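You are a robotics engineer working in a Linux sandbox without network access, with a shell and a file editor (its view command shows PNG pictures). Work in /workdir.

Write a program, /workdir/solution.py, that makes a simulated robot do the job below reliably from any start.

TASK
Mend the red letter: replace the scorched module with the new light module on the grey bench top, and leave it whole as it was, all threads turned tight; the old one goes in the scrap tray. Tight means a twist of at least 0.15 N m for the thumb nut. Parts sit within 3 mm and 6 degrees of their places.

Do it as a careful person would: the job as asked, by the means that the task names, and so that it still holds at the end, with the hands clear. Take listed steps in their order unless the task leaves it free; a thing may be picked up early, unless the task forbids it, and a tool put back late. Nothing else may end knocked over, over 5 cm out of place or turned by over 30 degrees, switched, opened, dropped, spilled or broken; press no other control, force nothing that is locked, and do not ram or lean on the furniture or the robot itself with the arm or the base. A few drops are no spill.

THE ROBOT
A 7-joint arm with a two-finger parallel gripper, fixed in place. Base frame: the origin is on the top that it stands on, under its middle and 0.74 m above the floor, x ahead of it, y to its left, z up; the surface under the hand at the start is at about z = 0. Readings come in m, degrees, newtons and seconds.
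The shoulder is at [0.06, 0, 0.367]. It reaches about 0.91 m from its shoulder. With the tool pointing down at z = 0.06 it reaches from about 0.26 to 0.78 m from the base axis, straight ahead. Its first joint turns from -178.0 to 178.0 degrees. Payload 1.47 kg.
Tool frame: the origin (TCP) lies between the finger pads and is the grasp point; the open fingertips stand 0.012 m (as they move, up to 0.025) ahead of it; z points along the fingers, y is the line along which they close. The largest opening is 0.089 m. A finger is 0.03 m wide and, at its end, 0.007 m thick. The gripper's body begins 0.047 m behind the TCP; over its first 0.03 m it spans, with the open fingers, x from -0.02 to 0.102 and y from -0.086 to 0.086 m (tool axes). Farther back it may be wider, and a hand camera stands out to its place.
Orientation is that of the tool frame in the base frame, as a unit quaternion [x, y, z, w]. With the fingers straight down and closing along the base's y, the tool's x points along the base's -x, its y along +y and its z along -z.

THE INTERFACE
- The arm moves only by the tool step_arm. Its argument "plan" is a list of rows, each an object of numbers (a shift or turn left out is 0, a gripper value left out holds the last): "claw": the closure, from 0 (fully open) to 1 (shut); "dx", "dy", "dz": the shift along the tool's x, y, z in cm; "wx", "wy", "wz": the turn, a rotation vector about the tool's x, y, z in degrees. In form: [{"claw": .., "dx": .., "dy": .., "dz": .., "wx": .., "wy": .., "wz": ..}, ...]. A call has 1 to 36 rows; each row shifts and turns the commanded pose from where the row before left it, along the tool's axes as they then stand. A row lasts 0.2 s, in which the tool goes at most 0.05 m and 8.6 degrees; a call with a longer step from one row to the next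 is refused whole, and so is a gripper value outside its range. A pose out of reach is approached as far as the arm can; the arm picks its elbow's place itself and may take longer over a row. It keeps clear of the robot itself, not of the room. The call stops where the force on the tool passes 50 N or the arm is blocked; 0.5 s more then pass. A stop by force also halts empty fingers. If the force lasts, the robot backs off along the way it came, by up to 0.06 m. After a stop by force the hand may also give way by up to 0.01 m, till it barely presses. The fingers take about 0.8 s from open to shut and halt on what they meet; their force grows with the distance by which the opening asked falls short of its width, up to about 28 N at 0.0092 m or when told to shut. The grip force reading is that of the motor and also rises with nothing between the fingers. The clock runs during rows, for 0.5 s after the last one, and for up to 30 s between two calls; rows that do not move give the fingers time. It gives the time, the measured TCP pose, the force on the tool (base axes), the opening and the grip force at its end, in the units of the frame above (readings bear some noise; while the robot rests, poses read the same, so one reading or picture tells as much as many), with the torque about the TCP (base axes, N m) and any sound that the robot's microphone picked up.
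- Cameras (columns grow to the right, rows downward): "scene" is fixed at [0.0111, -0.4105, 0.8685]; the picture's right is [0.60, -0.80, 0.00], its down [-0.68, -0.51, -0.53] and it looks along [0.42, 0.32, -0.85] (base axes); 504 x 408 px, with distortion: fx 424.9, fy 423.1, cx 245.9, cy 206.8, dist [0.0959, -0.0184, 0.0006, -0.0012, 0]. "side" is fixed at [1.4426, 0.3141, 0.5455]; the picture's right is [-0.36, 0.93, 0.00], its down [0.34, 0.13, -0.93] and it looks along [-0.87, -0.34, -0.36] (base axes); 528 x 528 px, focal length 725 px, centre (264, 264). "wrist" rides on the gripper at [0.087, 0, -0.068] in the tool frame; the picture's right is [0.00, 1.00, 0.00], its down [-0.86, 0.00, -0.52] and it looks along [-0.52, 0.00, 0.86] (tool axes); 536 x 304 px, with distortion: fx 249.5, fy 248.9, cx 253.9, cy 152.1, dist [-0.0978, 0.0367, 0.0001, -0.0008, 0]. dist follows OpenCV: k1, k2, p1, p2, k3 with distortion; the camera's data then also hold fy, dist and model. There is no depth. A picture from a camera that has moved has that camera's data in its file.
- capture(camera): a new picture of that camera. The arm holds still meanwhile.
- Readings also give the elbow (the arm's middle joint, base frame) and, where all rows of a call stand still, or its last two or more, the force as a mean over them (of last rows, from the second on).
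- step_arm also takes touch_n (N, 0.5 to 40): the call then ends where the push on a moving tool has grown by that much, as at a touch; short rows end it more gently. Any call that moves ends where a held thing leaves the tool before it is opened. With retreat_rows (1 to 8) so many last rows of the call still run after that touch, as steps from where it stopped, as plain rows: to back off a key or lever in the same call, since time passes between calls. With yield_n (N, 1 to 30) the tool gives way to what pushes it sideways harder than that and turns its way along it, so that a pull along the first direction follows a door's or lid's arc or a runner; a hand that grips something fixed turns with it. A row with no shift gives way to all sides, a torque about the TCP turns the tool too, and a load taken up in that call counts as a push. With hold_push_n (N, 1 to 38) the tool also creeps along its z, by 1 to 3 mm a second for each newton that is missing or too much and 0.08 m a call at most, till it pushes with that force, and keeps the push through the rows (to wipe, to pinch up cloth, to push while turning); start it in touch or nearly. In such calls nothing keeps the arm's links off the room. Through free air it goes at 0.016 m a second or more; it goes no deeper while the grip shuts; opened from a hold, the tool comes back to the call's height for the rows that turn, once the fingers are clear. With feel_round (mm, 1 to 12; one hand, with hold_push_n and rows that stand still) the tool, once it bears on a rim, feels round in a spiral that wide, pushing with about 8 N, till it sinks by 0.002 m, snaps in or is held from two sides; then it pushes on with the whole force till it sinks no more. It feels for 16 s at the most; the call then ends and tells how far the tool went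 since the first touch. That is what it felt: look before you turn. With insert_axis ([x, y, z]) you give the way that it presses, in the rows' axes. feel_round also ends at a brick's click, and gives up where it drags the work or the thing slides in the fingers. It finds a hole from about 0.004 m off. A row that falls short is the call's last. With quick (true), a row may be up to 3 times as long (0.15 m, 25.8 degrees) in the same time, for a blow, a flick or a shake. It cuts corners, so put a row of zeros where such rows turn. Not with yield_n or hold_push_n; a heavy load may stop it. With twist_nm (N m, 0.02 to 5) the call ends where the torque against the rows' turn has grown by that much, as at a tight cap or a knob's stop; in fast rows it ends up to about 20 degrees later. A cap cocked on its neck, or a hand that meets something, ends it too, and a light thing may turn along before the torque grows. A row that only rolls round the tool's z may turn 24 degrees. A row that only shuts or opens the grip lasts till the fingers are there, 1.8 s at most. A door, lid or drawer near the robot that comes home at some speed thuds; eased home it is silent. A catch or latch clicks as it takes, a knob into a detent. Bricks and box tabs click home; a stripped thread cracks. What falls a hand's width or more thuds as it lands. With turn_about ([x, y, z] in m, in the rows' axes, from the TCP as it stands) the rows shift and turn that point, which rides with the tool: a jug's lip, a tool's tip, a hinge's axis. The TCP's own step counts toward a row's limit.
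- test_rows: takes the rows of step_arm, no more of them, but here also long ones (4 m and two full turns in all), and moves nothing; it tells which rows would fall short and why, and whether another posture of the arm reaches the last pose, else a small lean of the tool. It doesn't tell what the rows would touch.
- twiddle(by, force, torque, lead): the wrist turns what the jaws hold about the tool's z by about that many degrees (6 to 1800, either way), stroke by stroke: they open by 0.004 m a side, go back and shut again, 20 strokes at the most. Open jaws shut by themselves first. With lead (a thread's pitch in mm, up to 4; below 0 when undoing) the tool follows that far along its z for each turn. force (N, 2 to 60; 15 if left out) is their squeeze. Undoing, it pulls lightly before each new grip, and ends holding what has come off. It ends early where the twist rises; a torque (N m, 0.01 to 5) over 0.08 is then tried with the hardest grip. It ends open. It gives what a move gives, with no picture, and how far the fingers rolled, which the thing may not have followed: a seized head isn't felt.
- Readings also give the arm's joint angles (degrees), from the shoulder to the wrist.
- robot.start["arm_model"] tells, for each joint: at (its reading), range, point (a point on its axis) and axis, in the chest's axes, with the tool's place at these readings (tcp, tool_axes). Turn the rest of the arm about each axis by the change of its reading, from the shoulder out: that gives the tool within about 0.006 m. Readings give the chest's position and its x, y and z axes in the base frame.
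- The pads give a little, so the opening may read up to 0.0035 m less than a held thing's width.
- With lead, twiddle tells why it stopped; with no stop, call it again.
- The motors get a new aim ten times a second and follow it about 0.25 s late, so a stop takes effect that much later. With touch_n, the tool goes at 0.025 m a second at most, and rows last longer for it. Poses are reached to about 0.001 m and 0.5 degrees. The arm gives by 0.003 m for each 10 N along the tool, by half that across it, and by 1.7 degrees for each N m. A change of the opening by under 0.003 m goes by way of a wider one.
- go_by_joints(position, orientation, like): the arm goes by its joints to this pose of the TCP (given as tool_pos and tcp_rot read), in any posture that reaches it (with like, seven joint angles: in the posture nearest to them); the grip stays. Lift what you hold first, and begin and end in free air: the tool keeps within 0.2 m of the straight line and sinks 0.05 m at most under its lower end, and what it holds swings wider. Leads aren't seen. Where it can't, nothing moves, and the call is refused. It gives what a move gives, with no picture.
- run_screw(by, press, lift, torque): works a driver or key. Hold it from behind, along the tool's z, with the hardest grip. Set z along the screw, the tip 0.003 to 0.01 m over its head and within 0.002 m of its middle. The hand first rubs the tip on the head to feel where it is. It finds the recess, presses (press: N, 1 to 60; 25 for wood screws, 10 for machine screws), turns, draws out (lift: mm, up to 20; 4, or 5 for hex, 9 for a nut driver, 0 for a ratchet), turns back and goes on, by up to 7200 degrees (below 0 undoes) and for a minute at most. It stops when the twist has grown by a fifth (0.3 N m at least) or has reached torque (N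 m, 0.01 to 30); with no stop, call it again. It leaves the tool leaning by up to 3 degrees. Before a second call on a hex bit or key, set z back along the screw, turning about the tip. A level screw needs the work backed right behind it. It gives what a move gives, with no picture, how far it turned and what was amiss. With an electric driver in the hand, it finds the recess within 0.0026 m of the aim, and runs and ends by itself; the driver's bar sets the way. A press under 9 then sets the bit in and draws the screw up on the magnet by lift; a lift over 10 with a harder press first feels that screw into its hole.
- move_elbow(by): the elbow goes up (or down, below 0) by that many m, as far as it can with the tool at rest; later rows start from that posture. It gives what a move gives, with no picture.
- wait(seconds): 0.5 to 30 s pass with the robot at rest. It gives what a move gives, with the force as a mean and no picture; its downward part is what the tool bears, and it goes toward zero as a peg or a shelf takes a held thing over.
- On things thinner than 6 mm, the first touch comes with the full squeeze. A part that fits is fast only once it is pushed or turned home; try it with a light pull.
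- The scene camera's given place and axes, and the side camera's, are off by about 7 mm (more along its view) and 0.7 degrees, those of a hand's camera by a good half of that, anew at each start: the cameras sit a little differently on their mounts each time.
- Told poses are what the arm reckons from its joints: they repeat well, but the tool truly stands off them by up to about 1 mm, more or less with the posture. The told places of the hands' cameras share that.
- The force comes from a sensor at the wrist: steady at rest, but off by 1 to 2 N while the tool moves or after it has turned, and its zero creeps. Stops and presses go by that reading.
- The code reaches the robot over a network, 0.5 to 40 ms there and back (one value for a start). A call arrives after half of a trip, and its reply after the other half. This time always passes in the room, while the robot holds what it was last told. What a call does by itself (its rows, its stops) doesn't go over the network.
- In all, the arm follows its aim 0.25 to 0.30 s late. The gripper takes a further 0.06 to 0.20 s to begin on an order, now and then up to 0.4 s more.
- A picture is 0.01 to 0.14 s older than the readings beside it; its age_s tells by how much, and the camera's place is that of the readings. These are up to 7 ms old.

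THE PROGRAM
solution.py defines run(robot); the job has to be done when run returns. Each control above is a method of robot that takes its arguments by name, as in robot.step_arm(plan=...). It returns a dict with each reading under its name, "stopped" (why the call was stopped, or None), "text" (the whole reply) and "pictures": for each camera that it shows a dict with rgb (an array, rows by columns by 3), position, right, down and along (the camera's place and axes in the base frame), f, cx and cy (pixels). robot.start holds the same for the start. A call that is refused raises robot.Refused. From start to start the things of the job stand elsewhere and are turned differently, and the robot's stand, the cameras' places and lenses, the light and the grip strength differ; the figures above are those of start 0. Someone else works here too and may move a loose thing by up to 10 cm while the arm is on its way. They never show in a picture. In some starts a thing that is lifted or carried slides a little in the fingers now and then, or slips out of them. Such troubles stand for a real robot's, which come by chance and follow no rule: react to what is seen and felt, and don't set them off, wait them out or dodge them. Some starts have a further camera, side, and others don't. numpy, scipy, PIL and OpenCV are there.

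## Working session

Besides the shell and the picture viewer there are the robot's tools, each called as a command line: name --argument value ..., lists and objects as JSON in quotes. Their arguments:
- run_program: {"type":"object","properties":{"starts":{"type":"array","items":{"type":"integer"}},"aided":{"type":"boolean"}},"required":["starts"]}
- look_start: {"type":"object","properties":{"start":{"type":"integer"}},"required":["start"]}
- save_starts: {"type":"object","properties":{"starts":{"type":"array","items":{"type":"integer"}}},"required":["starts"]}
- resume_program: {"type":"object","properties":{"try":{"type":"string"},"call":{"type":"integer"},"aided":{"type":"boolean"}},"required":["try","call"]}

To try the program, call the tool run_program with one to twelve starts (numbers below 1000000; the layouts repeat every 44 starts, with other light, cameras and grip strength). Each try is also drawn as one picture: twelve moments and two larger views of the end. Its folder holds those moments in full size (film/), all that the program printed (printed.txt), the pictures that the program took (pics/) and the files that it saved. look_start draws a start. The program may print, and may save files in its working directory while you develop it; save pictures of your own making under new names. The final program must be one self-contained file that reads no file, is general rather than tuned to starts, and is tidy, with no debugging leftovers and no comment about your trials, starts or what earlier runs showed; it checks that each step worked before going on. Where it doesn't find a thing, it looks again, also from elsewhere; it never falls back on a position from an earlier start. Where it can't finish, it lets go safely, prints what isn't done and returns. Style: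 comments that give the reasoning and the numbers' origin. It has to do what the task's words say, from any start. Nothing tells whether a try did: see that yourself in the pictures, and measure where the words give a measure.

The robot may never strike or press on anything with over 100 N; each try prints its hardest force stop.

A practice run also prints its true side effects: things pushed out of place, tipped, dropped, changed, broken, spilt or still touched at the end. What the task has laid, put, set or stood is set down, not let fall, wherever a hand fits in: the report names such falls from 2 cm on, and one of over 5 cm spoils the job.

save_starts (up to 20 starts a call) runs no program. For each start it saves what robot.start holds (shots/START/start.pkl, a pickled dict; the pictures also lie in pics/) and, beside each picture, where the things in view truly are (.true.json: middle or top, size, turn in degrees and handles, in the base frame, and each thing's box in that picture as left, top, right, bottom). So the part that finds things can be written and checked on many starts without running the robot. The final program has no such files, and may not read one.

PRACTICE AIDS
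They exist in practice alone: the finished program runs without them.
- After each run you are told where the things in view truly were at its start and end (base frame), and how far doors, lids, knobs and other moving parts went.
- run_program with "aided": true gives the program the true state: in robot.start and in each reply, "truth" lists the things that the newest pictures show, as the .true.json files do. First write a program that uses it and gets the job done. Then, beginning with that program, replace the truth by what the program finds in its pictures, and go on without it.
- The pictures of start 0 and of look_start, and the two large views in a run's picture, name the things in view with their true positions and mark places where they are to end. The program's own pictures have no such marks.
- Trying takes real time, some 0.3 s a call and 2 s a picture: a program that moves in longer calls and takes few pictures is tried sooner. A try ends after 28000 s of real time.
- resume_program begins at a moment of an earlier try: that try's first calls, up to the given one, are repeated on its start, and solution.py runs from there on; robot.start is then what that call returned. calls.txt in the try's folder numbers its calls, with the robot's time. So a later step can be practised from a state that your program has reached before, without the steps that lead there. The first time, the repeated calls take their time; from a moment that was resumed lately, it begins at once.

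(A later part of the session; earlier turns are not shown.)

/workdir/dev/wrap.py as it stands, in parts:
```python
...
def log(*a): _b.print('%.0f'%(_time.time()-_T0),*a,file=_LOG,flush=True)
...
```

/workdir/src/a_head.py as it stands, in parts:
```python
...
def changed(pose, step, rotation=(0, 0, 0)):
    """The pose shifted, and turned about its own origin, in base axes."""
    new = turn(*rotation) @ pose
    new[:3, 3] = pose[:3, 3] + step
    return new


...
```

run_program --starts '[18,14,42,34,8,15]' --aided true

```text
start 18: the program ran to its end; ended at 690 s after 314 calls; force stops 0; side effects: none; picture: runs/013_start18/film.png
truly, at the start (base frame, m): light module middle [0.425, -0.049, 0.008], turned 5.0 degrees; letter shell middle [0.306, -0.315, 0.03], turned -180.0 degrees; thumb nut middle [0.354, -0.397, 0.057], turned 180.0 degrees; thumb nut middle [0.252, -0.241, 0.057], turned 180.0 degrees; scrap tray top [0.589, -0.162, 0.004], turned 146.0 degrees; letter plaque middle [0.308, -0.315, 0.03], turned -180.0 degrees; leaflet middle [0.253, -0.567, 0.133], turned -177.0 degrees; scrap tray middle [0.589, -0.162, 0.013], turned 146.0 degrees
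truly, at the end (base frame, m): light module middle [0.353, -0.297, 0.021], turned 91.0 degrees; letter shell middle [0.306, -0.315, 0.03], turned -179.0 degrees; thumb nut middle [0.355, -0.397, 0.057], turned -44.0 degrees; thumb nut middle [0.251, -0.242, 0.057], turned -93.0 degrees; scorched module middle [0.591, -0.161, 0.012], turned -124.0 degrees; scrap tray top [0.589, -0.162, 0.004], turned 146.0 degrees; letter plaque middle [0.308, -0.315, 0.03], turned -179.0 degrees; leaflet middle [0.253, -0.567, 0.133], turned -177.0 degrees; scrap tray middle [0.589, -0.162, 0.013], turned 146.0 degrees

start 14: the program ran to its end; ended at 637 s after 304 calls; force stops 0; side effects: none; picture: runs/013_start14/film.png
truly, at the start (base frame, m): light module middle [0.055, -0.315, 0.008], turned -174.0 degrees; letter shell middle [0.306, -0.315, 0.03], turned 180.0 degrees; thumb nut middle [0.354, -0.397, 0.057], turned 180.0 degrees; thumb nut middle [0.252, -0.241, 0.057], turned 180.0 degrees; scrap tray top [0.578, -0.348, 0.004], turned 152.0 degrees; leaflet middle [0.405, -0.558, 0.133], turned 179.0 degrees; letter plaque middle [0.307, -0.315, 0.03], turned 180.0 degrees; scrap tray middle [0.578, -0.348, 0.013], turned 152.0 degrees
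truly, at the end (base frame, m): light module middle [0.354, -0.302, 0.021], turned -90.0 degrees; letter shell middle [0.307, -0.321, 0.03], turned 180.0 degrees; thumb nut middle [0.354, -0.402, 0.057], turned -17.0 degrees; thumb nut middle [0.252, -0.245, 0.057], turned -11.0 degrees; scorched module middle [0.581, -0.35, 0.012], turned -118.0 degrees; scrap tray top [0.579, -0.348, 0.004], turned 152.0 degrees; letter plaque middle [0.307, -0.319, 0.03], turned 180.0 degrees; leaflet middle [0.405, -0.558, 0.133], turned 179.0 degrees; scrap tray middle [0.579, -0.348, 0.013], turned 152.0 degrees

start 42: the program ran to its end; ended at 225 s after 80 calls; force stops 0; side effects: letter nut is still touched; picture: runs/013_start42/film.png
truly, at the start (base frame, m): light module middle [0.338, -0.077, 0.008], turned -11.0 degrees; letter shell middle [0.306, -0.265, 0.03], turned 180.0 degrees; thumb nut middle [0.354, -0.347, 0.057], turned 180.0 degrees; thumb nut middle [0.252, -0.191, 0.057], turned 180.0 degrees; scrap tray top [0.505, -0.094, 0.004], turned -157.0 degrees; letter plaque middle [0.307, -0.265, 0.03], turned 180.0 degrees; leaflet middle [0.282, -0.526, 0.133], turned 179.0 degrees; scrap tray middle [0.505, -0.094, 0.013], turned -157.0 degrees
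truly, at the end (base frame, m): light module middle [0.338, -0.077, 0.008], turned -11.0 degrees; reflector plate middle [0.306, -0.266, 0.026], turned -180.0 degrees; letter shell middle [0.306, -0.266, 0.03], turned -180.0 degrees; thumb nut middle [0.242, -0.352, 0.017], turned -16.0 degrees; thumb nut middle [0.242, -0.291, 0.019], turned 18.0 degrees; scrap tray top [0.505, -0.094, 0.004], turned -157.0 degrees; letter plaque middle [0.308, -0.266, 0.03], turned -180.0 degrees; leaflet middle [0.282, -0.526, 0.133], turned 179.0 degrees; scrap tray middle [0.505, -0.094, 0.013], turned -157.0 degrees
File "solution.py", line 1408, in g
    t=_time.time(); r=f(self,*a,**k)
                      ~^^^^^^^^^^^^^
  File "solution.py", line 1167, in set_down
    raise Trouble(f"something lies where the {self.thing.part.name} was to go")
<run_path>.Trouble: something lies where the thumb nut was to go

start 34: the program ran to its end; ended at 671 s after 313 calls; force stops 0; side effects: none; picture: runs/013_start34/film.png
truly, at the start (base frame, m): light module middle [0.624, 0.295, 0.008], turned 8.0 degrees; letter shell middle [0.444, 0.315, 0.03], turned 0.0 degrees; thumb nut middle [0.396, 0.397, 0.057], turned 0.0 degrees; thumb nut middle [0.498, 0.241, 0.057], turned 0.0 degrees; scrap tray top [0.223, 0.358, 0.004], turned 23.0 degrees; letter plaque middle [0.442, 0.315, 0.03], turned 0.0 degrees
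truly, at the end (base frame, m): light module middle [0.396, 0.297, 0.021], turned -89.0 degrees; letter shell middle [0.444, 0.314, 0.03], turned 0.0 degrees; thumb nut middle [0.396, 0.397, 0.057], turned 175.0 degrees; thumb nut middle [0.497, 0.24, 0.057], turned -169.0 degrees; scorched module middle [0.222, 0.361, 0.012], turned 83.0 degrees; scrap tray top [0.223, 0.358, 0.004], turned 23.0 degrees; letter plaque middle [0.442, 0.315, 0.03], turned 0.0 degrees; leaflet middle [0.468, 0.58, 0.133], turned -3.0 degrees; scrap tray middle [0.223, 0.358, 0.013], turned 23.0 degrees

start 8: the program ran to its end; ended at 226 s after 78 calls; force stops 0; side effects: none; picture: runs/013_start8/film.png
truly, at the start (base frame, m): light module middle [0.255, 0.148, 0.008], turned -89.0 degrees; letter shell middle [0.315, 0.356, 0.03], turned -90.0 degrees; thumb nut middle [0.397, 0.404, 0.057], turned -90.0 degrees; thumb nut middle [0.241, 0.302, 0.057], turned -90.0 degrees; scrap tray top [0.323, 0.564, 0.004], turned -51.0 degrees; letter plaque middle [0.315, 0.358, 0.03], turned -90.0 degrees; leaflet middle [0.597, 0.374, 0.133], turned -89.0 degrees; scrap tray middle [0.323, 0.564, 0.013], turned -51.0 degrees
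truly, at the end (base frame, m): light module middle [0.255, 0.148, 0.008], turned -89.0 degrees; reflector plate middle [0.314, 0.354, 0.026], turned -90.0 degrees; letter shell middle [0.314, 0.353, 0.03], turned -90.0 degrees; thumb nut middle [0.374, 0.328, 0.017], turned 77.0 degrees; thumb nut middle [0.292, 0.298, 0.022], turned 42.0 degrees; scrap tray top [0.323, 0.564, 0.004], turned -51.0 degrees; letter plaque middle [0.314, 0.355, 0.03], turned -90.0 degrees; leaflet middle [0.597, 0.374, 0.133], turned -89.0 degrees; scrap tray middle [0.323, 0.564, 0.013], turned -51.0 degrees
ution.py", line 861, in go
    self.follow(path)
    ~~~~~~~~~~~^^^^^^
  File "solution.py", line 783, in follow
    raise Trouble(f"the arm was stopped ({stopped})")
<run_path>.Trouble: the arm was stopped (stopped in row 7: the held thing left the tool; the commanded pose is now the measured one)

start 15: the program ran to its end; ended at 282 s after 112 calls; force stops 0; side effects: none; picture: runs/013_start15/film.png
truly, at the start (base frame, m): light module middle [0.346, -0.13, 0.008], turned -143.0 degrees; letter shell middle [0.474, 0.029, 0.03], turned -135.0 degrees; thumb nut middle [0.566, 0.005, 0.057], turned -135.0 degrees; thumb nut middle [0.384, 0.043, 0.057], turned -135.0 degrees; scrap tray top [0.623, 0.333, 0.004], turned -111.0 degrees; leaflet middle [0.626, -0.188, 0.133], turned -136.0 degrees; letter plaque middle [0.476, 0.03, 0.03], turned -135.0 degrees
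truly, at the end (base frame, m): light module middle [0.536, 0.036, 0.021], turned -45.0 degrees; light module middle [0.346, -0.13, 0.008], turned -143.0 degrees; light module middle [0.453, 0.112, 0.021], turned -135.0 degrees; light module middle [0.415, 0.073, 0.021], turned -135.0 degrees; reflector plate middle [0.475, 0.029, 0.026], turned -135.0 degrees; letter shell middle [0.235, -0.251, 0.02], turned -135.0 degrees; thumb nut middle [0.5, -0.03, 0.017], turned 32.0 degrees; thumb nut middle [0.448, -0.036, 0.017], turned 49.0 degrees; scorched module middle [0.496, 0.075, 0.021], turned -44.0 degrees; scrap tray top [0.623, 0.333, 0.004], turned -111.0 degrees; letter plaque middle [0.476, 0.03, 0.03], turned -135.0 degrees; leaflet middle [0.626, -0.188, 0.133], turned -136.0 degrees
^^^^^^^^^^^^^^^^^^^^^^
                 for yaw in yaws for out in (0, 0.05, -0.07)])
                 ^^^^^^^^^^^^^^^^^^^^^^^^^^^^^^^^^^^^^^^^^^^^^
  File "solution.py", line 860, in go
    raise OutOfReach("the arm has no room for the move")
<run_path>.OutOfReach: the arm has no room for the move
```

```bash
cd /workdir; tail -n 32 runs/013_start42/log.txt | head -16 | cut -c1-260; echo; grep -v "^  File\|^    " runs/013_start8/log.txt | tail -n 14 | cut -c1-260; echo;  grep -v "^  File\|^    " runs/013_start15/log.txt | tail -n 22 | cut -c1-260
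```

```text
456 >> check_hold
457 #78 cap wrist
457    fit ['NUT'] (241.0 -290.8 40.1 y134.7 t0.0) -> (241.5 -291.7 42.4 y134.7 t11.1) 0.81
459 #79 step n=4 t223 (244.7 -293.4 65.4 y135.0 t11.2) F [-0.24, -0.23, -0.81] T [0.02, 0.02, 0.0] g22.7/28 q [-124, 43, 61, 139, -60, 49, -149] 
462 #80 step touch_n=3 n=7 t225 (244.3 -293.0 39.5 y135.1 t11.1) F [-0.1, -0.1, 0.1] T [0.0, -0.03, 0.0] g22.7/28 q [-120, 46, 56, 138, -64, 47, -147] {'stopped': "stopped in row 7: the force on the tool changed by as much as was asked; 's line, as far along a
462 Traceback (most recent call last):
  File "solution.py", line 1423, in run
    try: _run(Spy(robot))
         ~~~~^^^^^^^^^^^^
  File "solution.py", line 1368, in run
    Job(robot).mend()
    ~~~~~~~~~~~~~~~^^
  File "solution.py", line 1408, in g
    t=_time.time(); r=f(self,*a,**k)
                      ~^^^^^^^^^^^^^
  File "solution.py", line 1355, in mend

392 #72 step n=19 t200 (239.8 299.3 81.9 y-120.3 t0.0) F [1.1, 0.4, -0.4] T [-0.46, 0.23, 0.0] g22.6/27 q [-13, 32, 62, 148, -63, 32, -136] 
407 #73 step n=19 t206 (239.4 299.7 81.9 y-120.3 t0.1) F [1.1, 0.8, 0.0] T [-0.51, 0.21, 0.02] g22.6/28 q [-13, 32, 62, 148, -63, 32, -136] 
421 #74 step n=19 t211 (239.4 299.4 82.8 y-120.1 t0.3) F [0.3, 2.8, -0.8] T [-0.51, 0.19, -0.01] g22.6/28 q [-13, 32, 62, 148, -63, 32, -136] 
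433 #75 step n=19 t217 (239.9 299.6 83.8 y-120.2 t0.2) F [-0.2, 0.6, 0.4] T [-0.58, 0.2, 0.01] g22.6/28 q [-13, 32, 62, 148, -63, 32, -136] 
444 #76 step n=19 t222 (239.9 299.5 83.4 y-120.3 t0.1) F [1.5, 1.2, -1.0] T [-0.57, 0.24, 0.01] g22.6/28 q [-14, 32, 63, 148, -63, 32, -136] 
449 #77 step touch_n=3 n=7 t224 (239.8 299.8 90.0 y-120.4 t0.3) F [-0.3, 0.0, -0.6] T [0.01, -0.03, -0.01] g22.6/27 q [-15, 31, 65, 148, -61, 32, -137] 
449 >> set_down
449 >> carry
449    plan_rows n8 cost 0.05 worst 0.00 opt 7 0.2s
453 #78 step n=7 t226 (339.7 288.1 68.1 y-135.2 t0.3) F [0.54, 0.2, -1.33] T [0.02, -0.04, 0.0] g0.0/22 q [-14, 38, 53, 137, -62, 34, -135] {'stopped': 'stopped in row 7: the held thing left the tool; the commanded pose is now the measured one'}
453 Traceback (most recent call last):
<run_path>.Trouble: the arm was stopped (stopped in row 7: the held thing left the tool; the commanded pose is now the measured one)

453 END

517    plan_joints cost 4.22 worst 1.66 opt 0 h 0.32 [   3.  -51.  -40.  149.  -31.   77. -152.] 0.1s
520 #104 step n=8 t270 (492.8 78.1 319.8 y135.3 t0.4) F [-0.67, -0.01, -1.07] T [0.01, -0.04, -0.02] g55.9/28 q [-14, -5, 24, 124, 2, 62, -127] 
524 #105 go_b  t272 (253.2 -202.6 319.7 y135.2 t0.4) F [0.0, 0.2, -1.4] T [0.0, -0.04, -0.01] g55.9/27 q [3, -52, -40, 150, -31, 77, -151] 
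527 #106 step n=9 t274 (253.9 -201.5 63.9 y135.1 t0.2) F [-0.15, 0.08, -1.96] T [-0.01, -0.06, -0.01] g55.9/28 q [81, -16, -141, 161, -58, 12, -139] 
527 >> check_hold
527 #107 cap wrist
528    fit ['SHELL'] (235.7 -250.3 30.5 y-135.0 t0.1) -> (236.0 -250.9 30.7 y-134.9 t0.2) 0.97
529 #108 step n=3 t275 (253.9 -201.7 63.1 y135.6 t0.1) F [-0.14, 0.12, -1.6] T [0.0, -0.06, -0.01] g55.9/27 q [81, -16, -141, 161, -59, 12, -139] 
531 #109 step touch_n=3 n=7 t277 (253.6 -201.6 36.9 y135.4 t0.8) F [0.0, 0.3, -1.3] T [0.0, -0.04, -0.02] g55.9/28 q [88, -24, -150, 156, -79, 13, -121] 
532 #110 step touch_n=2 n=11 t279 (253.4 -202.1 33.5 y135.4 t0.7) F [0.1, -0.1, -1.2] T [0.03, -0.05, 0.0] g55.9/28 q [88, -25, -151, 155, -81, 13, -120] {'stopped': "stopped in row 6: the force on the tool changed by as much as was asked; 's line, as far alon
532 >> release
534 #111 step n=1 t281 (253.4 -202.1 33.5 y135.3 t0.7) F [-0.1, -0.08, 0.11] T [0.0, -0.02, 0.0] g72.4/0 q [88, -25, -151, 155, -81, 13, -120] 
534 #112 step n=5 t282 (253.4 -201.8 73.4 y135.3 t0.7) F [-0.02, 0.05, 0.21] T [0.02, -0.01, 0.01] g72.4/0 q [74, -14, -132, 162, -53, 13, -143] 
534 >> take_off_plate
534 >> sight_letter
535    plan_rows n24 cost 103.48 worst 100.66 opt 3 0.1s
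535    plan_joints cost 101.83 worst 100.72 opt 0 h 0.17 [  38.    7.  -34.  139.    7.   35. -136.] 0.2s
535    plan_joints cost 108.52 worst 107.38 opt 0 h 0.32 [  42.  -12.  -36.  128.   -8.   62. -125.] 0.3s
535 Traceback (most recent call last):
<run_path>.OutOfReach: the arm has no room for the move

535 END
```

View /workdir/runs/013_start18/film.png

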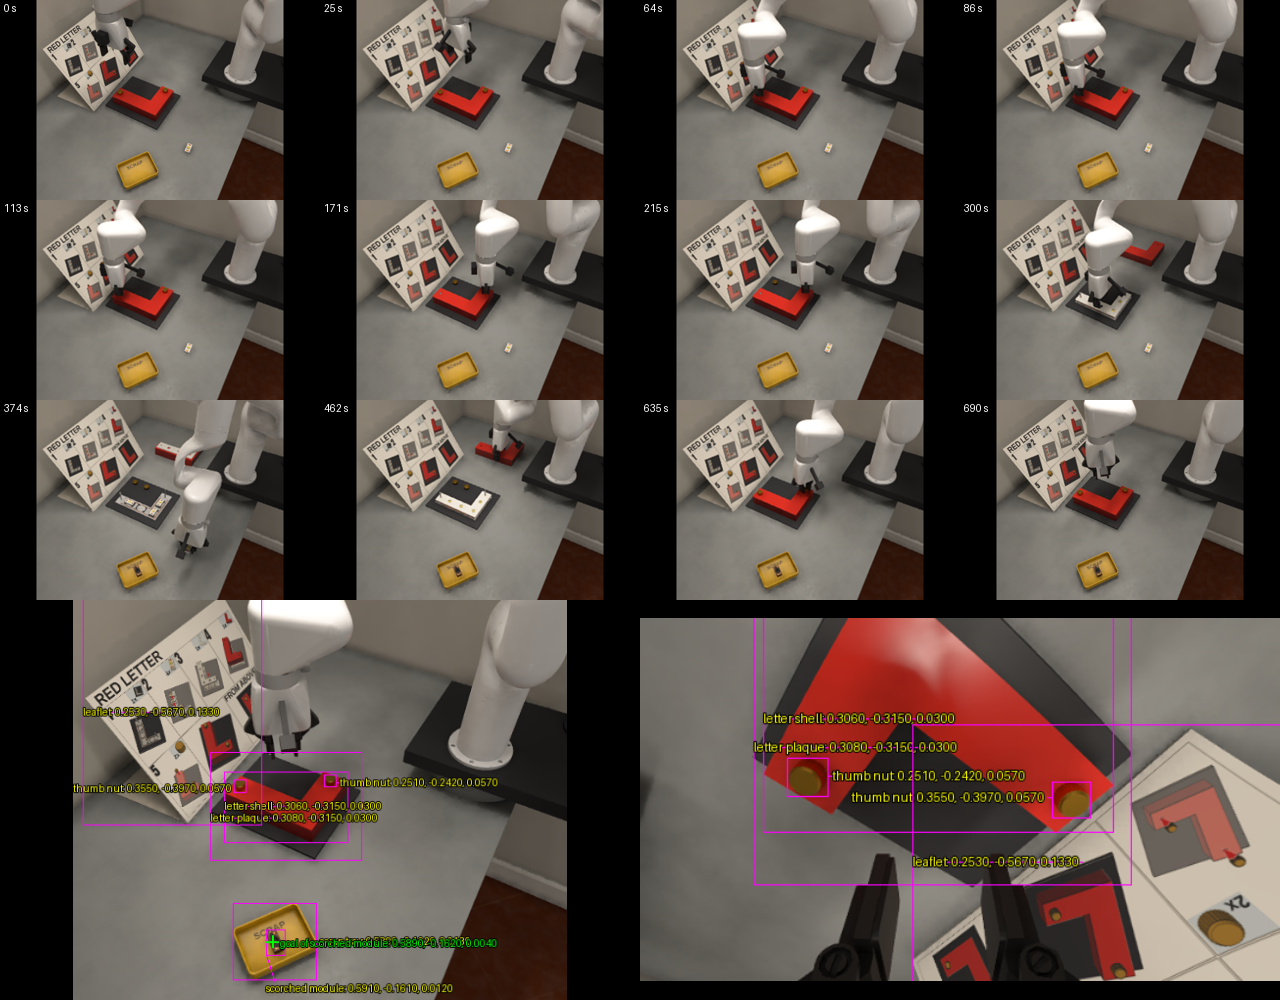

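```bash
cd /workdir; cat > dev/lg.sh <<'E'
#!/bin/bash
# lg.sh run from to : compact log
sed -e "s/{'stopped': .stopped in row \([0-9]*\): the force on the tool changed.*/STOP\1/" -e "s/{'stopped': .stopped in row \([0-9]*\): the \(torque\|twist\).*/TWIST\1/" -e 's/ q \[[^]]*\]//' -e 's/, /,/g' -e 's/^[0-9]* //' runs/$1/log.txt | grep -v "cap wrist\|^  File\|^      *[~^]" | awk -v a="$2" -v b="$3" '/^#[0-9]+/{n=substr($1,2)+0} n>=a && n<=b' | cut -c1-${4:-170}
E
chmod +x dev/lg.sh; dev/lg.sh 013_start18 26 62; echo ...; dev/lg.sh 013_start18 160 230
```

```text
#26 step n=6 t46 (306.4 -315.2 170.1 y47.9 t0.3) F [-0.32,-0.71,-0.54] T [0.1,0.14,0.01] g88.8/0 
   search red shell 0.82(306.9 -315.3 10.0 y179.8 t0.0) 0.2s
   fit ['SHELL'] (306.9 -315.3 10.0 y179.8 t0.0) -> (306.5 -315.6 10.0 y180.0 t0.0) 0.97
   fit ['PLAQUE'] (306.9 -315.3 0.0 y-180.0 t0.0) -> (306.6 -316.0 -0.0 y-179.9 t0.0) 0.96
   fit ['PLAQUE'] (306.5 -315.6 0.0 y180.0 t0.0) -> (306.6 -316.0 -0.0 y-179.9 t0.0) 0.96
#28 step n=1 t47 (306.4 -315.2 170.0 y47.9 t0.3) F [-0.17,-0.8,-0.81] T [0.12,0.11,0.01] g36.0/0 
>> go_for_strokes
   plan_rows n36 cost 0.16 worst 0.00 opt 24 0.4s
#29 step n=18 t52 (354.6 -398.6 117.8 y-59.7 t0.2) F [0.31,-0.85,-0.43] T [0.09,0.16,0.02] g36.0/0 
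   search thumb nut 0.93(355.7 -399.3 50.0 y0.0 t0.0) 0.0s
   fit ['NUT'] (354.7 -398.3 50.0 y-59.9 t0.0) -> (354.6 -397.4 50.0 y-59.9 t0.0) 0.81
   fit ['NUT'] (355.7 -399.3 50.0 y-60.0 t0.0) -> (355.3 -400.5 50.0 y-60.0 t0.0) 0.44
>> close_on thumb nut(354.6 -397.4 50.0 y-59.9 t0.0)
#31 step n=3 t53 (355.1 -397.5 113.6 y-59.7 t0.4) F [0.14,-0.73,-0.64] T [0.09,0.14,0.02] g36.0/0 
#32 step touch_n=4 n=9 t55 (354.7 -397.6 77.8 y-60.2 t0.1) F [-0.1,0.1,0.0] T [-0.03,-0.03,-0.01] g36.0/0 
#33 step n=1 t56 (354.7 -397.5 77.7 y-60.2 t0.1) F [-0.22,0.1,0.09] T [0.01,-0.02,0.0] g22.8/28 
#34 step n=9 t59 (354.4 -397.2 78.1 y120.3 t0.1) F [-1.5,2.2,1.4] T [-0.04,-0.01,0.01] g22.8/28 
#35 step n=19 t64 (355.0 -397.1 78.1 y120.0 t0.0) F [-0.1,0.5,0.3] T [-0.02,-0.04,0.0] g22.8/28 
#36 step n=19 t70 (354.7 -396.5 78.4 y120.1 t0.1) F [-1.0,2.9,1.2] T [0.0,-0.07,-0.03] g22.8/27 
#37 step n=19 t75 (354.8 -396.9 79.3 y119.7 t0.0) F [-0.1,0.7,0.7] T [-0.02,0.0,0.01] g22.8/28 
#38 step n=19 t80 (354.7 -397.4 79.8 y119.7 t0.1) F [-0.1,0.2,0.1] T [0.02,-0.06,0.01] g22.8/28 
#39 step n=19 t86 (354.6 -397.0 79.9 y120.0 t0.3) F [-1.7,2.6,0.7] T [-0.16,0.09,0.01] g22.8/28 
#40 step n=19 t91 (354.5 -397.1 80.6 y120.0 t0.1) F [-0.5,0.3,0.5] T [-0.03,-0.01,-0.01] g22.8/28 
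#41 step n=19 t97 (354.4 -397.3 81.5 y119.9 t0.1) F [-2.1,2.3,0.9] T [-0.05,-0.06,0.0] g22.8/28 
#42 step n=19 t102 (354.6 -397.5 81.7 y120.0 t0.2) F [-1.4,1.7,0.3] T [-0.04,0.01,0.01] g22.8/28 
#43 step n=19 t108 (354.9 -397.4 81.9 y119.9 t0.0) F [-0.6,0.7,0.2] T [-0.04,-0.07,-0.01] g22.8/28 
#44 step n=19 t113 (354.9 -397.3 82.6 y120.0 t0.2) F [-1.0,0.6,0.0] T [-0.08,-0.07,0.01] g22.8/28 
#45 step n=19 t118 (355.3 -397.6 83.4 y120.0 t0.0) F [0.3,0.7,0.0] T [-0.07,-0.04,0.0] g22.8/28 
#46 step n=19 t124 (354.9 -397.4 84.0 y120.1 t0.1) F [0.1,0.8,-0.2] T [-0.11,-0.04,0.0] g22.8/27 
#47 step touch_n=3 n=7 t126 (354.7 -397.5 90.3 y120.0 t0.1) F [-0.2,-0.2,-0.3] T [0.05,-0.03,-0.01] g22.8/28 
>> set_down
>> carry
   plan_rows n32 cost 0.06 worst 0.00 opt 6 0.3s
#48 step n=8 t128 (241.6 -399.8 67.1 y89.8 t0.1) F [0.03,-0.77,-1.08] T [0.04,0.01,0.01] g22.8/28 
>> check_hold
   fit ['NUT'] (241.6 -399.8 39.2 y89.8 t0.1) -> (241.4 -399.8 40.6 y89.8 t0.2) 0.94
#50 step n=3 t129 (242.2 -401.4 68.3 y90.4 t0.1) F [-0.11,-0.42,-0.58] T [0.03,0.05,0.0] g22.8/28 
#51 step touch_n=3 n=7 t131 (241.2 -401.0 41.2 y89.8 t0.2) F [-0.3,0.3,0.0] T [-0.05,-0.04,0.01] g22.8/28 
#52 step touch_n=2 n=11 t133 (241.1 -401.6 37.0 y89.8 t0.1) F [0.4,-0.4,-0.1] T [0.04,0.03,-0.01] g22.8/28 STOP7
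>> release
#53 step n=1 t134 (241.1 -401.5 37.0 y89.8 t0.1) F [0.45,-0.13,-0.03] T [0.01,0.05,-0.01] g36.0/0 
#54 step n=5 t136 (241.5 -401.7 77.3 y89.8 t0.1) F [0.3,0.05,-0.24] T [0.0,0.09,0.0] g36.0/0 
>> take_off_nut
>> sight_letter
   plan_rows n24 cost 0.06 worst 0.00 opt 0 0.2s
#55 step n=8 t138 (306.3 -315.4 169.1 y89.8 t0.2) F [0.46,0.33,-0.1] T [0.02,0.08,0.0] g36.0/0 
   search red shell 0.73(306.6 -321.0 10.0 y179.8 t0.0) 0.2s
   fit ['SHELL'] (306.6 -321.0 10.0 y179.8 t0.0) -> (306.8 -315.7 10.0 y-179.7 t0.0) 0.87
   fit ['PLAQUE'] (306.6 -316.0 0.0 y-179.9 t0.0) -> (306.8 -314.9 -0.0 y-179.7 t0.0) 1.00
   fit ['PLAQUE'] (306.8 -315.7 0.0 y-179.7 t0.0) -> (306.8 -314.9 -0.0 y-179.7 t0.0) 1.00
#57 step n=1 t139 (306.3 -315.4 169.0 y89.8 t0.2) F [0.38,-0.23,-0.1] T [0.03,0.04,0.0] g36.0/0 
>> go_for_strokes
   plan_rows n36 cost 0.30 worst 0.09 opt 24 0.4s
#58 step n=23 t144 (252.3 -241.0 117.8 y-59.8 t0.0) F [0.13,-0.25,-0.26] T [0.04,0.06,0.0] g36.0/0 
   search thumb nut 0.94(253.4 -243.2 50.0 y0.0 t0.0) 0.0s
   fit ['NUT'] (252.4 -241.2 50.0 y-59.7 t0.0) -> (252.4 -242.0 50.0 y-59.7 t0.0) 0.75
   fit ['NUT'] (253.4 -243.2 50.0 y-60.0 t0.0) -> (252.4 -242.0 50.0 y-60.0 t0.0) 0.75
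>> close_on thumb nut(252.4 -242.0 50.0 y-59.7 t0.0)
#60 step n=3 t146 (253.1 -241.9 113.8 y-59.8 t0.0) F [0.21,0.06,-0.27] T [-0.03,0.04,0.0] g36.0/0 
#61 step n=3 t147 (252.0 -242.4 112.8 y-59.3 t0.0) F [0.24,-0.24,-0.15] T [0.01,0.05,0.0] g36.0/0 
#62 step n=3 t148 (252.0 -242.4 112.8 y-59.7 t0.0) F [0.35,-0.26,-0.08] T [0.02,0.08,0.0] g36.0/0 
...
#160 step n=1 t375 (426.4 -49.3 29.6 y4.9 t0.1) F [-0.05,0.04,0.21] T [-0.06,-0.02,0.0] g18.0/28 
>> take_hold new module(425.7 -49.7 -0.0 y-174.9 t0.0)
   fit ['MODULE'] (425.7 -49.7 -0.0 y-174.9 t0.0) -> (425.2 -49.7 -0.0 y-175.2 t0.0) 0.50
#162 step n=10 t378 (426.0 -49.9 69.9 y4.9 t0.1) F [-0.02,0.07,0.03] T [0.01,0.0,0.0] g18.0/28 
>> carry
   plan_rows n2 cost 0.13 worst 0.00 opt 0 0.1s
#163 step n=15 t381 (354.5 -295.8 67.8 y90.0 t0.3) F [0.15,0.05,-0.15] T [-0.01,-0.01,-0.01] g18.0/28 
>> check_hold
   fit ['MODULE'] (354.9 -296.7 38.2 y-89.8 t0.3) -> (354.9 -296.7 38.3 y-89.8 t0.6) 0.83
   fit ['BOARD'] (306.9 -315.3 -0.0 y-179.7 t0.0) -> (306.6 -315.3 -0.0 y-179.7 t0.0) 0.90
>> insert
#165 step n=3 t382 (354.2 -297.0 49.5 y90.4 t0.3) F [0.0,0.11,0.09] T [-0.02,0.01,0.0] g18.0/28 
#166 step n=3 t383 (355.2 -296.4 49.7 y89.9 t0.5) F [0.06,0.19,0.32] T [-0.04,-0.01,-0.01] g18.0/28 
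#167 step n=3 t385 (353.6 -296.0 49.4 y89.8 t0.3) F [0.3,0.33,-0.01] T [-0.04,0.03,0.01] g18.0/27 
#168 step n=3 t386 (354.0 -297.0 49.4 y90.3 t0.3) F [0.06,0.3,0.4] T [-0.05,-0.04,0.0] g18.0/28 
#169 step touch_n=2 n=9 t387 (354.0 -296.6 46.4 y90.3 t0.3) F [0.2,0.2,0.6] T [0.0,0.11,-0.02] g18.0/28 STOP6
#170 step n=3 t389 (353.8 -296.8 49.3 y90.3 t0.3) F [0.06,0.06,-0.13] T [-0.05,0.05,0.0] g18.0/28 
>> check_hold
   fit ['MODULE'] (354.2 -297.4 19.7 y-89.5 t0.2) -> (354.2 -297.3 19.7 y-89.5 t0.3) 1.00
#172 step n=3 t390 (353.7 -295.7 50.2 y89.8 t0.5) F [0.11,0.03,-0.4] T [-0.03,0.09,-0.02] g18.0/28 
#173 step touch_n=2 n=10 t392 (354.3 -295.6 42.9 y89.8 t0.5) F [-0.7,0.0,0.2] T [0.02,-0.1,0.01] g18.0/28 STOP9
>> release
#174 step n=1 t393 (354.4 -295.6 42.8 y90.0 t0.5) F [-0.39,0.02,0.21] T [0.01,-0.06,0.01] g31.9/0 
#175 step n=5 t394 (354.3 -295.7 82.7 y89.8 t0.5) F [-0.24,0.24,0.04] T [0.02,-0.02,0.01] g31.9/0 
   fit ['MODULE'] (354.5 -297.1 13.0 y-89.7 t0.0) -> (354.1 -296.2 13.4 y-90.1 t0.1) 1.00
>> put_on reflector plate(-73.1 -334.5 40.0 y-179.8 t0.0)
>> sight_letter
   plan_rows n24 cost 0.05 worst 0.00 opt 0 0.2s
#177 step n=7 t397 (306.0 -315.4 169.9 y90.0 t0.2) F [-0.4,0.17,0.24] T [0.01,-0.03,0.03] g31.9/0 
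   search reflector plate 0.61(306.6 -315.3 9.0 y178.5 t0.0) 0.1s
   fit ['PLATE'] (306.6 -315.3 9.0 y178.5 t0.0) -> (306.4 -317.4 9.0 y178.9 t0.0) 0.42
   fit ['BOARD'] (306.6 -315.3 0.0 y-179.7 t0.0) -> (306.5 -314.7 -0.0 y-179.7 t0.0) 0.99
   fit ['BOARD'] (306.4 -317.4 0.0 y178.9 t0.0) -> (306.5 -314.7 -0.0 y-179.7 t0.0) 0.99
>> pick reflector plate(-73.1 -334.5 40.0 y-179.8 t0.0)
>> approach reflector plate(-73.1 -334.5 40.0 y-179.8 t0.0)
#179 step n=1 t398 (306.0 -315.3 169.8 y90.0 t0.2) F [-0.12,0.03,0.02] T [0.02,0.02,0.03] g60.0/0 
   plan_rows n2 cost 0.48 worst 0.00 opt 0 0.2s
#180 step n=36 t406 (44.9 -341.0 119.9 y176.4 t0.5) F [-0.2,1.2,0.7] T [-0.16,-0.16,-0.01] g60.0/0 
#181 step n=14 t409 (-24.8 -312.1 101.4 y90.5 t0.4) F [-0.6,1.32,0.94] T [-0.16,-0.31,-0.01] g60.0/0 
   search reflector plate 0.64(-73.1 -334.5 40.0 y178.5 t0.0) 0.35(-78.1 -184.5 40.0 y3.3 t0.0) 0.30(41.9 -414.5 40.0 y-98.9 t0.0) 0.1s
   fit ['PLATE'] (-73.1 -334.5 40.0 y-179.8 t0.0) -> (-73.8 -334.9 40.0 y-180.0 t0.0) 1.00
   fit ['PLATE'] (-73.1 -334.5 40.0 y178.5 t0.0) -> (-73.8 -334.9 40.0 y-180.0 t0.0) 1.00
>> close_on reflector plate(-73.8 -334.9 40.0 y-180.0 t0.0)
#183 step n=3 t411 (-25.3 -311.7 98.9 y90.0 t0.4) F [-0.48,1.36,0.7] T [-0.16,-0.29,-0.02] g60.0/0 
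#184 step n=3 t412 (-26.0 -311.8 98.0 y90.0 t0.2) F [-0.28,1.22,0.85] T [-0.14,-0.26,-0.02] g60.0/0 
#185 step touch_n=4 n=9 t414 (-26.0 -311.4 62.7 y90.0 t0.2) F [-0.4,0.1,0.1] T [-0.02,-0.05,0.02] g60.0/0 
#186 step n=1 t416 (-26.6 -312.0 64.0 y90.2 t0.3) F [0.2,0.04,2.7] T [0.22,-0.1,0.06] g43.9/28 
>> take_hold reflector plate(-73.8 -334.9 40.0 y-180.0 t0.0)
   fit ['PLATE'] (-73.8 -334.9 40.0 y-180.0 t0.0) -> (-74.5 -335.0 40.0 y-179.6 t0.0) 1.00
#188 step n=10 t418 (-26.1 -311.5 103.4 y90.0 t0.1) F [0.04,0.18,-0.46] T [0.0,-0.05,0.0] g43.9/28 
>> carry
   plan_rows n1 cost 34.51 worst 31.27 opt 0 0.1s
   plan_joints cost 4.81 worst 2.91 opt 0 h 0.17 [ -87.    7.   42.  140.   -9.   35. -128.] 0.1s
   plan_joints cost 9.09 worst 7.19 opt 0 h 0.32 [   5.  -15.  -47.  129.  -13.   62. -125.] 0.1s
#189 step n=4 t420 (-26.5 -311.3 169.3 y90.0 t0.2) F [0.1,0.57,-0.24] T [-0.03,-0.02,-0.01] g43.9/28 
#190 go_b  t426 (354.8 -291.6 169.8 y89.9 t0.3) F [0.2,-1.0,-1.3] T [0.08,0.23,0.02] g43.9/28 
#191 step n=5 t428 (353.5 -291.3 89.2 y89.9 t0.1) F [0.06,-1.42,-1.66] T [0.12,0.22,0.02] g43.9/27 
>> check_hold
   fit ['PLATE'] (305.5 -314.0 65.1 y-179.8 t0.2) -> (305.5 -314.4 65.3 y-179.8 t0.1) 1.00
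   fit ['BOARD'] (306.5 -314.7 -0.0 y-179.7 t0.0) -> (306.7 -315.4 -0.0 y-179.6 t0.0) 0.96
#193 step n=3 t429 (355.0 -291.9 85.9 y89.9 t0.1) F [-0.04,-1.42,-1.51] T [0.19,0.15,0.02] g43.9/28 
#194 step n=3 t430 (355.0 -291.9 85.9 y89.9 t0.1) F [-0.09,-1.36,-1.57] T [0.13,0.16,0.03] g43.9/28 
#195 step n=3 t431 (354.7 -291.1 86.1 y90.4 t0.1) F [-0.04,-1.25,-1.46] T [0.12,0.14,0.02] g43.9/28 
#196 step n=3 t432 (353.6 -291.7 85.8 y89.8 t0.2) F [0.14,-1.4,-1.44] T [0.14,0.25,0.03] g43.9/28 
>> insert
#197 step n=3 t434 (354.7 -291.1 85.8 y89.8 t0.5) F [0.05,-1.54,-1.58] T [0.2,0.16,0.03] g43.9/27 
#198 step touch_n=2 n=20 t438 (354.6 -291.9 48.4 y89.8 t0.4) F [-0.1,0.3,1.2] T [-0.1,0.02,-0.03] g43.9/27 STOP20
>> release
#199 step n=1 t440 (354.4 -291.4 48.3 y89.8 t0.4) F [-0.09,0.29,0.38] T [0.0,0.03,-0.01] g60.0/0 
#200 step n=5 t441 (354.3 -291.4 88.7 y89.8 t0.4) F [-0.05,0.3,0.09] T [-0.01,-0.03,0.0] g60.0/0 
   fit ['PLATE'] (306.5 -314.7 24.0 y-179.7 t0.0) -> (306.5 -314.7 24.2 y-179.9 t0.3) 0.98
>> put_on red shell(-73.1 -334.5 0.0 y-179.8 t0.0)
>> sight_letter
   plan_rows n24 cost 0.05 worst 0.00 opt 0 0.3s
#202 step n=7 t443 (307.5 -314.0 170.1 y90.0 t0.1) F [0.0,0.48,0.26] T [-0.09,0.05,0.0] g60.0/0 
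   search reflector plate 0.83(306.5 -314.7 24.0 y178.5 t0.0) 0.2s
   fit ['PLATE'] (306.5 -314.7 24.0 y178.5 t0.0) -> (306.7 -314.6 24.0 y-180.0 t0.0) 0.99
   fit ['PLAQUE'] (306.5 -314.7 0.0 y-179.7 t0.0) -> (306.5 -314.3 -0.0 y-179.8 t0.0) 1.00
   fit ['PLAQUE'] (306.7 -314.6 0.0 y-180.0 t0.0) -> (306.5 -314.3 -0.0 y-179.8 t0.0) 1.00
>> pick red shell(-73.1 -334.5 0.0 y-179.8 t0.0)
>> approach red shell(-73.1 -334.5 0.0 y-179.8 t0.0)
#204 step n=1 t444 (307.6 -314.0 170.0 y90.0 t0.1) F [0.2,0.4,0.08] T [-0.06,0.04,0.01] g72.0/0 
   plan_rows n2 cost 0.47 worst 0.00 opt 0 0.2s
#205 step n=36 t452 (39.0 -340.2 119.2 y169.9 t0.1) F [0.0,0.5,0.8] T [-0.05,-0.12,-0.01] g72.0/0 
#206 step n=13 t456 (-26.0 -311.5 73.8 y90.0 t0.1) F [0.03,1.08,0.51] T [-0.18,-0.17,-0.03] g72.0/0 
   search red shell 0.83(-78.1 -334.5 0.0 y179.8 t0.0) 0.3s
   fit ['SHELL'] (-73.1 -334.5 0.0 y-179.8 t0.0) -> (-75.2 -335.1 0.0 y-180.0 t0.0) 0.94
   fit ['SHELL'] (-78.1 -334.5 0.0 y179.8 t0.0) -> (-75.2 -335.1 0.0 y-180.0 t0.0) 0.95
>> close_on red shell(-75.2 -335.1 0.0 y-180.0 t0.0)
#208 step n=3 t457 (-26.7 -311.9 68.7 y90.0 t0.1) F [0.11,1.58,0.88] T [-0.17,-0.15,-0.03] g72.0/0 
#209 step n=3 t458 (-27.5 -312.5 68.6 y90.0 t0.3) F [-0.05,1.55,1.07] T [-0.2,-0.19,-0.03] g72.0/0 
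#210 step touch_n=4 n=9 t460 (-27.4 -312.6 32.9 y90.0 t0.3) F [-0.4,-0.1,-0.1] T [0.02,-0.05,-0.01] g72.0/0 
#211 step n=1 t462 (-27.3 -312.4 33.0 y90.0 t0.4) F [-0.2,0.04,0.5] T [0.4,-0.11,0.1] g55.9/28 
>> take_hold red shell(-75.2 -335.1 0.0 y-180.0 t0.0)
   fit ['SHELL'] (-75.2 -335.1 0.0 y-180.0 t0.0) -> (-75.7 -335.2 0.0 y-179.9 t0.0) 0.79
#213 step n=11 t465 (-26.7 -312.2 73.2 y90.0 t0.3) F [-0.13,0.28,-1.85] T [-0.02,-0.08,-0.01] g55.9/28 
>> carry
   plan_rows n1 cost 33.52 worst 30.38 opt 0 0.0s
   plan_joints cost 5.78 worst 3.88 opt 0 h 0.17 [ -87.    7.   42.  140.   -9.   35. -128.] 0.1s
   plan_joints cost 11.09 worst 9.19 opt 0 h 0.32 [  -1.  -13.  -41.  129.  -10.   62. -127.] 0.1s
#214 step n=5 t467 (-27.2 -311.7 170.3 y90.0 t0.3) F [0.11,0.36,-1.33] T [0.04,-0.02,0.01] g55.9/28 
#215 go_b  t473 (354.9 -291.1 170.0 y89.8 t0.1) F [-0.4,-1.5,-2.7] T [0.19,0.1,0.03] g55.9/28 
#216 step n=4 t474 (353.9 -291.6 97.6 y90.4 t0.6) F [0.53,-1.45,-2.92] T [0.13,0.23,0.04] g55.9/28 
>> check_hold
   fit ['SHELL'] (305.7 -314.9 64.8 y-179.5 t0.3) -> (306.0 -314.9 65.3 y-179.6 t0.6) 0.99
   fit ['PLAQUE'] (306.5 -314.3 -0.0 y-179.8 t0.0) -> (306.9 -314.3 -0.0 y-179.6 t0.0) 0.88
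#218 step n=3 t476 (355.0 -291.3 95.0 y90.3 t0.6) F [0.44,-1.23,-2.79] T [0.15,0.2,0.03] g55.9/28 
#219 step n=3 t477 (354.2 -291.8 94.4 y90.4 t0.3) F [-0.11,-1.31,-2.58] T [0.15,0.14,0.02] g55.9/28 
>> insert
#220 step n=3 t478 (354.3 -290.8 65.5 y90.4 t0.8) F [0.31,-1.22,-3.07] T [0.15,0.24,0.03] g55.9/28 
#221 step n=3 t479 (354.8 -291.7 66.0 y90.4 t0.3) F [0.28,-1.14,-2.68] T [0.15,0.17,0.03] g55.9/28 
#222 step touch_n=2 n=13 t482 (354.2 -291.5 44.3 y90.4 t0.3) F [-0.2,0.0,-1.5] T [0.02,-0.07,-0.01] g55.9/28 STOP13
>> release
#223 step n=1 t483 (354.3 -291.7 43.9 y90.4 t0.3) F [-0.17,0.09,-0.2] T [0.01,-0.02,0.0] g72.5/0 
#224 step n=5 t484 (354.3 -292.3 83.3 y90.4 t0.3) F [-0.27,0.12,0.13] T [-0.01,-0.01,0.0] g72.5/0 
   fit ['SHELL'] (306.5 -314.3 10.0 y-179.8 t0.0) -> (306.2 -314.9 10.5 y-179.6 t0.3) 0.99
>> put_on_nut thumb nut(241.7 -401.0 10.0 y90.1 t0.0)
>> sight_letter
   plan_rows n24 cost 0.05 worst 0.00 opt 0 0.3s
#226 step n=7 t487 (307.0 -313.3 171.1 y90.3 t0.1) F [-0.44,0.14,0.08] T [0.03,-0.02,-0.01] g72.5/0 
   search red shell 0.83(306.5 -319.3 10.0 y179.8 t0.0) 0.2s
   fit ['SHELL'] (306.5 -319.3 10.0 y179.8 t0.0) -> (306.4 -315.0 10.0 y-179.6 t0.0) 0.87
   fit ['PLAQUE'] (306.5 -314.3 0.0 y-179.8 t0.0) -> (306.7 -314.2 -0.0 y-179.8 t0.0) 1.00
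   fit ['PLAQUE'] (306.4 -315.0 0.0 y-179.6 t0.0) -> (306.7 -314.2 -0.0 y-179.8 t0.0) 1.00
>> pick thumb nut(241.7 -401.0 10.0 y90.1 t0.0)
>> approach thumb nut(241.7 -401.0 10.0 y90.1 t0.0)
#228 step n=1 t488 (306.8 -313.3 170.9 y90.2 t0.2) F [-0.16,-0.19,0.06] T [0.03,-0.02,0.01] g36.5/0 
   plan_rows n12 cost 0.06 worst 0.00 opt 0 0.2s
#229 step n=8 t491 (241.4 -401.6 77.7 y90.1 t0.2) F [0.06,-0.16,-0.16] T [-0.04,0.01,0.0] g36.5/0 
   search thumb nut 0.87(240.7 -400.0 10.0 y0.0 t0.0) 0.70(241.7 -342.0 10.0 y0.0 t0.0) 0.0s
   fit ['NUT'] (241.7 -401.0 10.0 y90.1 t0.0) -> (240.9 -401.1 10.0 y90.1 t0.0) 0.94
   fit ['NUT'] (240.7 -400.0 10.0 y90.0 t0.0) -> (240.9 -401.1 10.0 y90.0 t0.0) 0.91
>> close_on thumb nut(240.9 -401.1 10.0 y90.1 t0.0)
```

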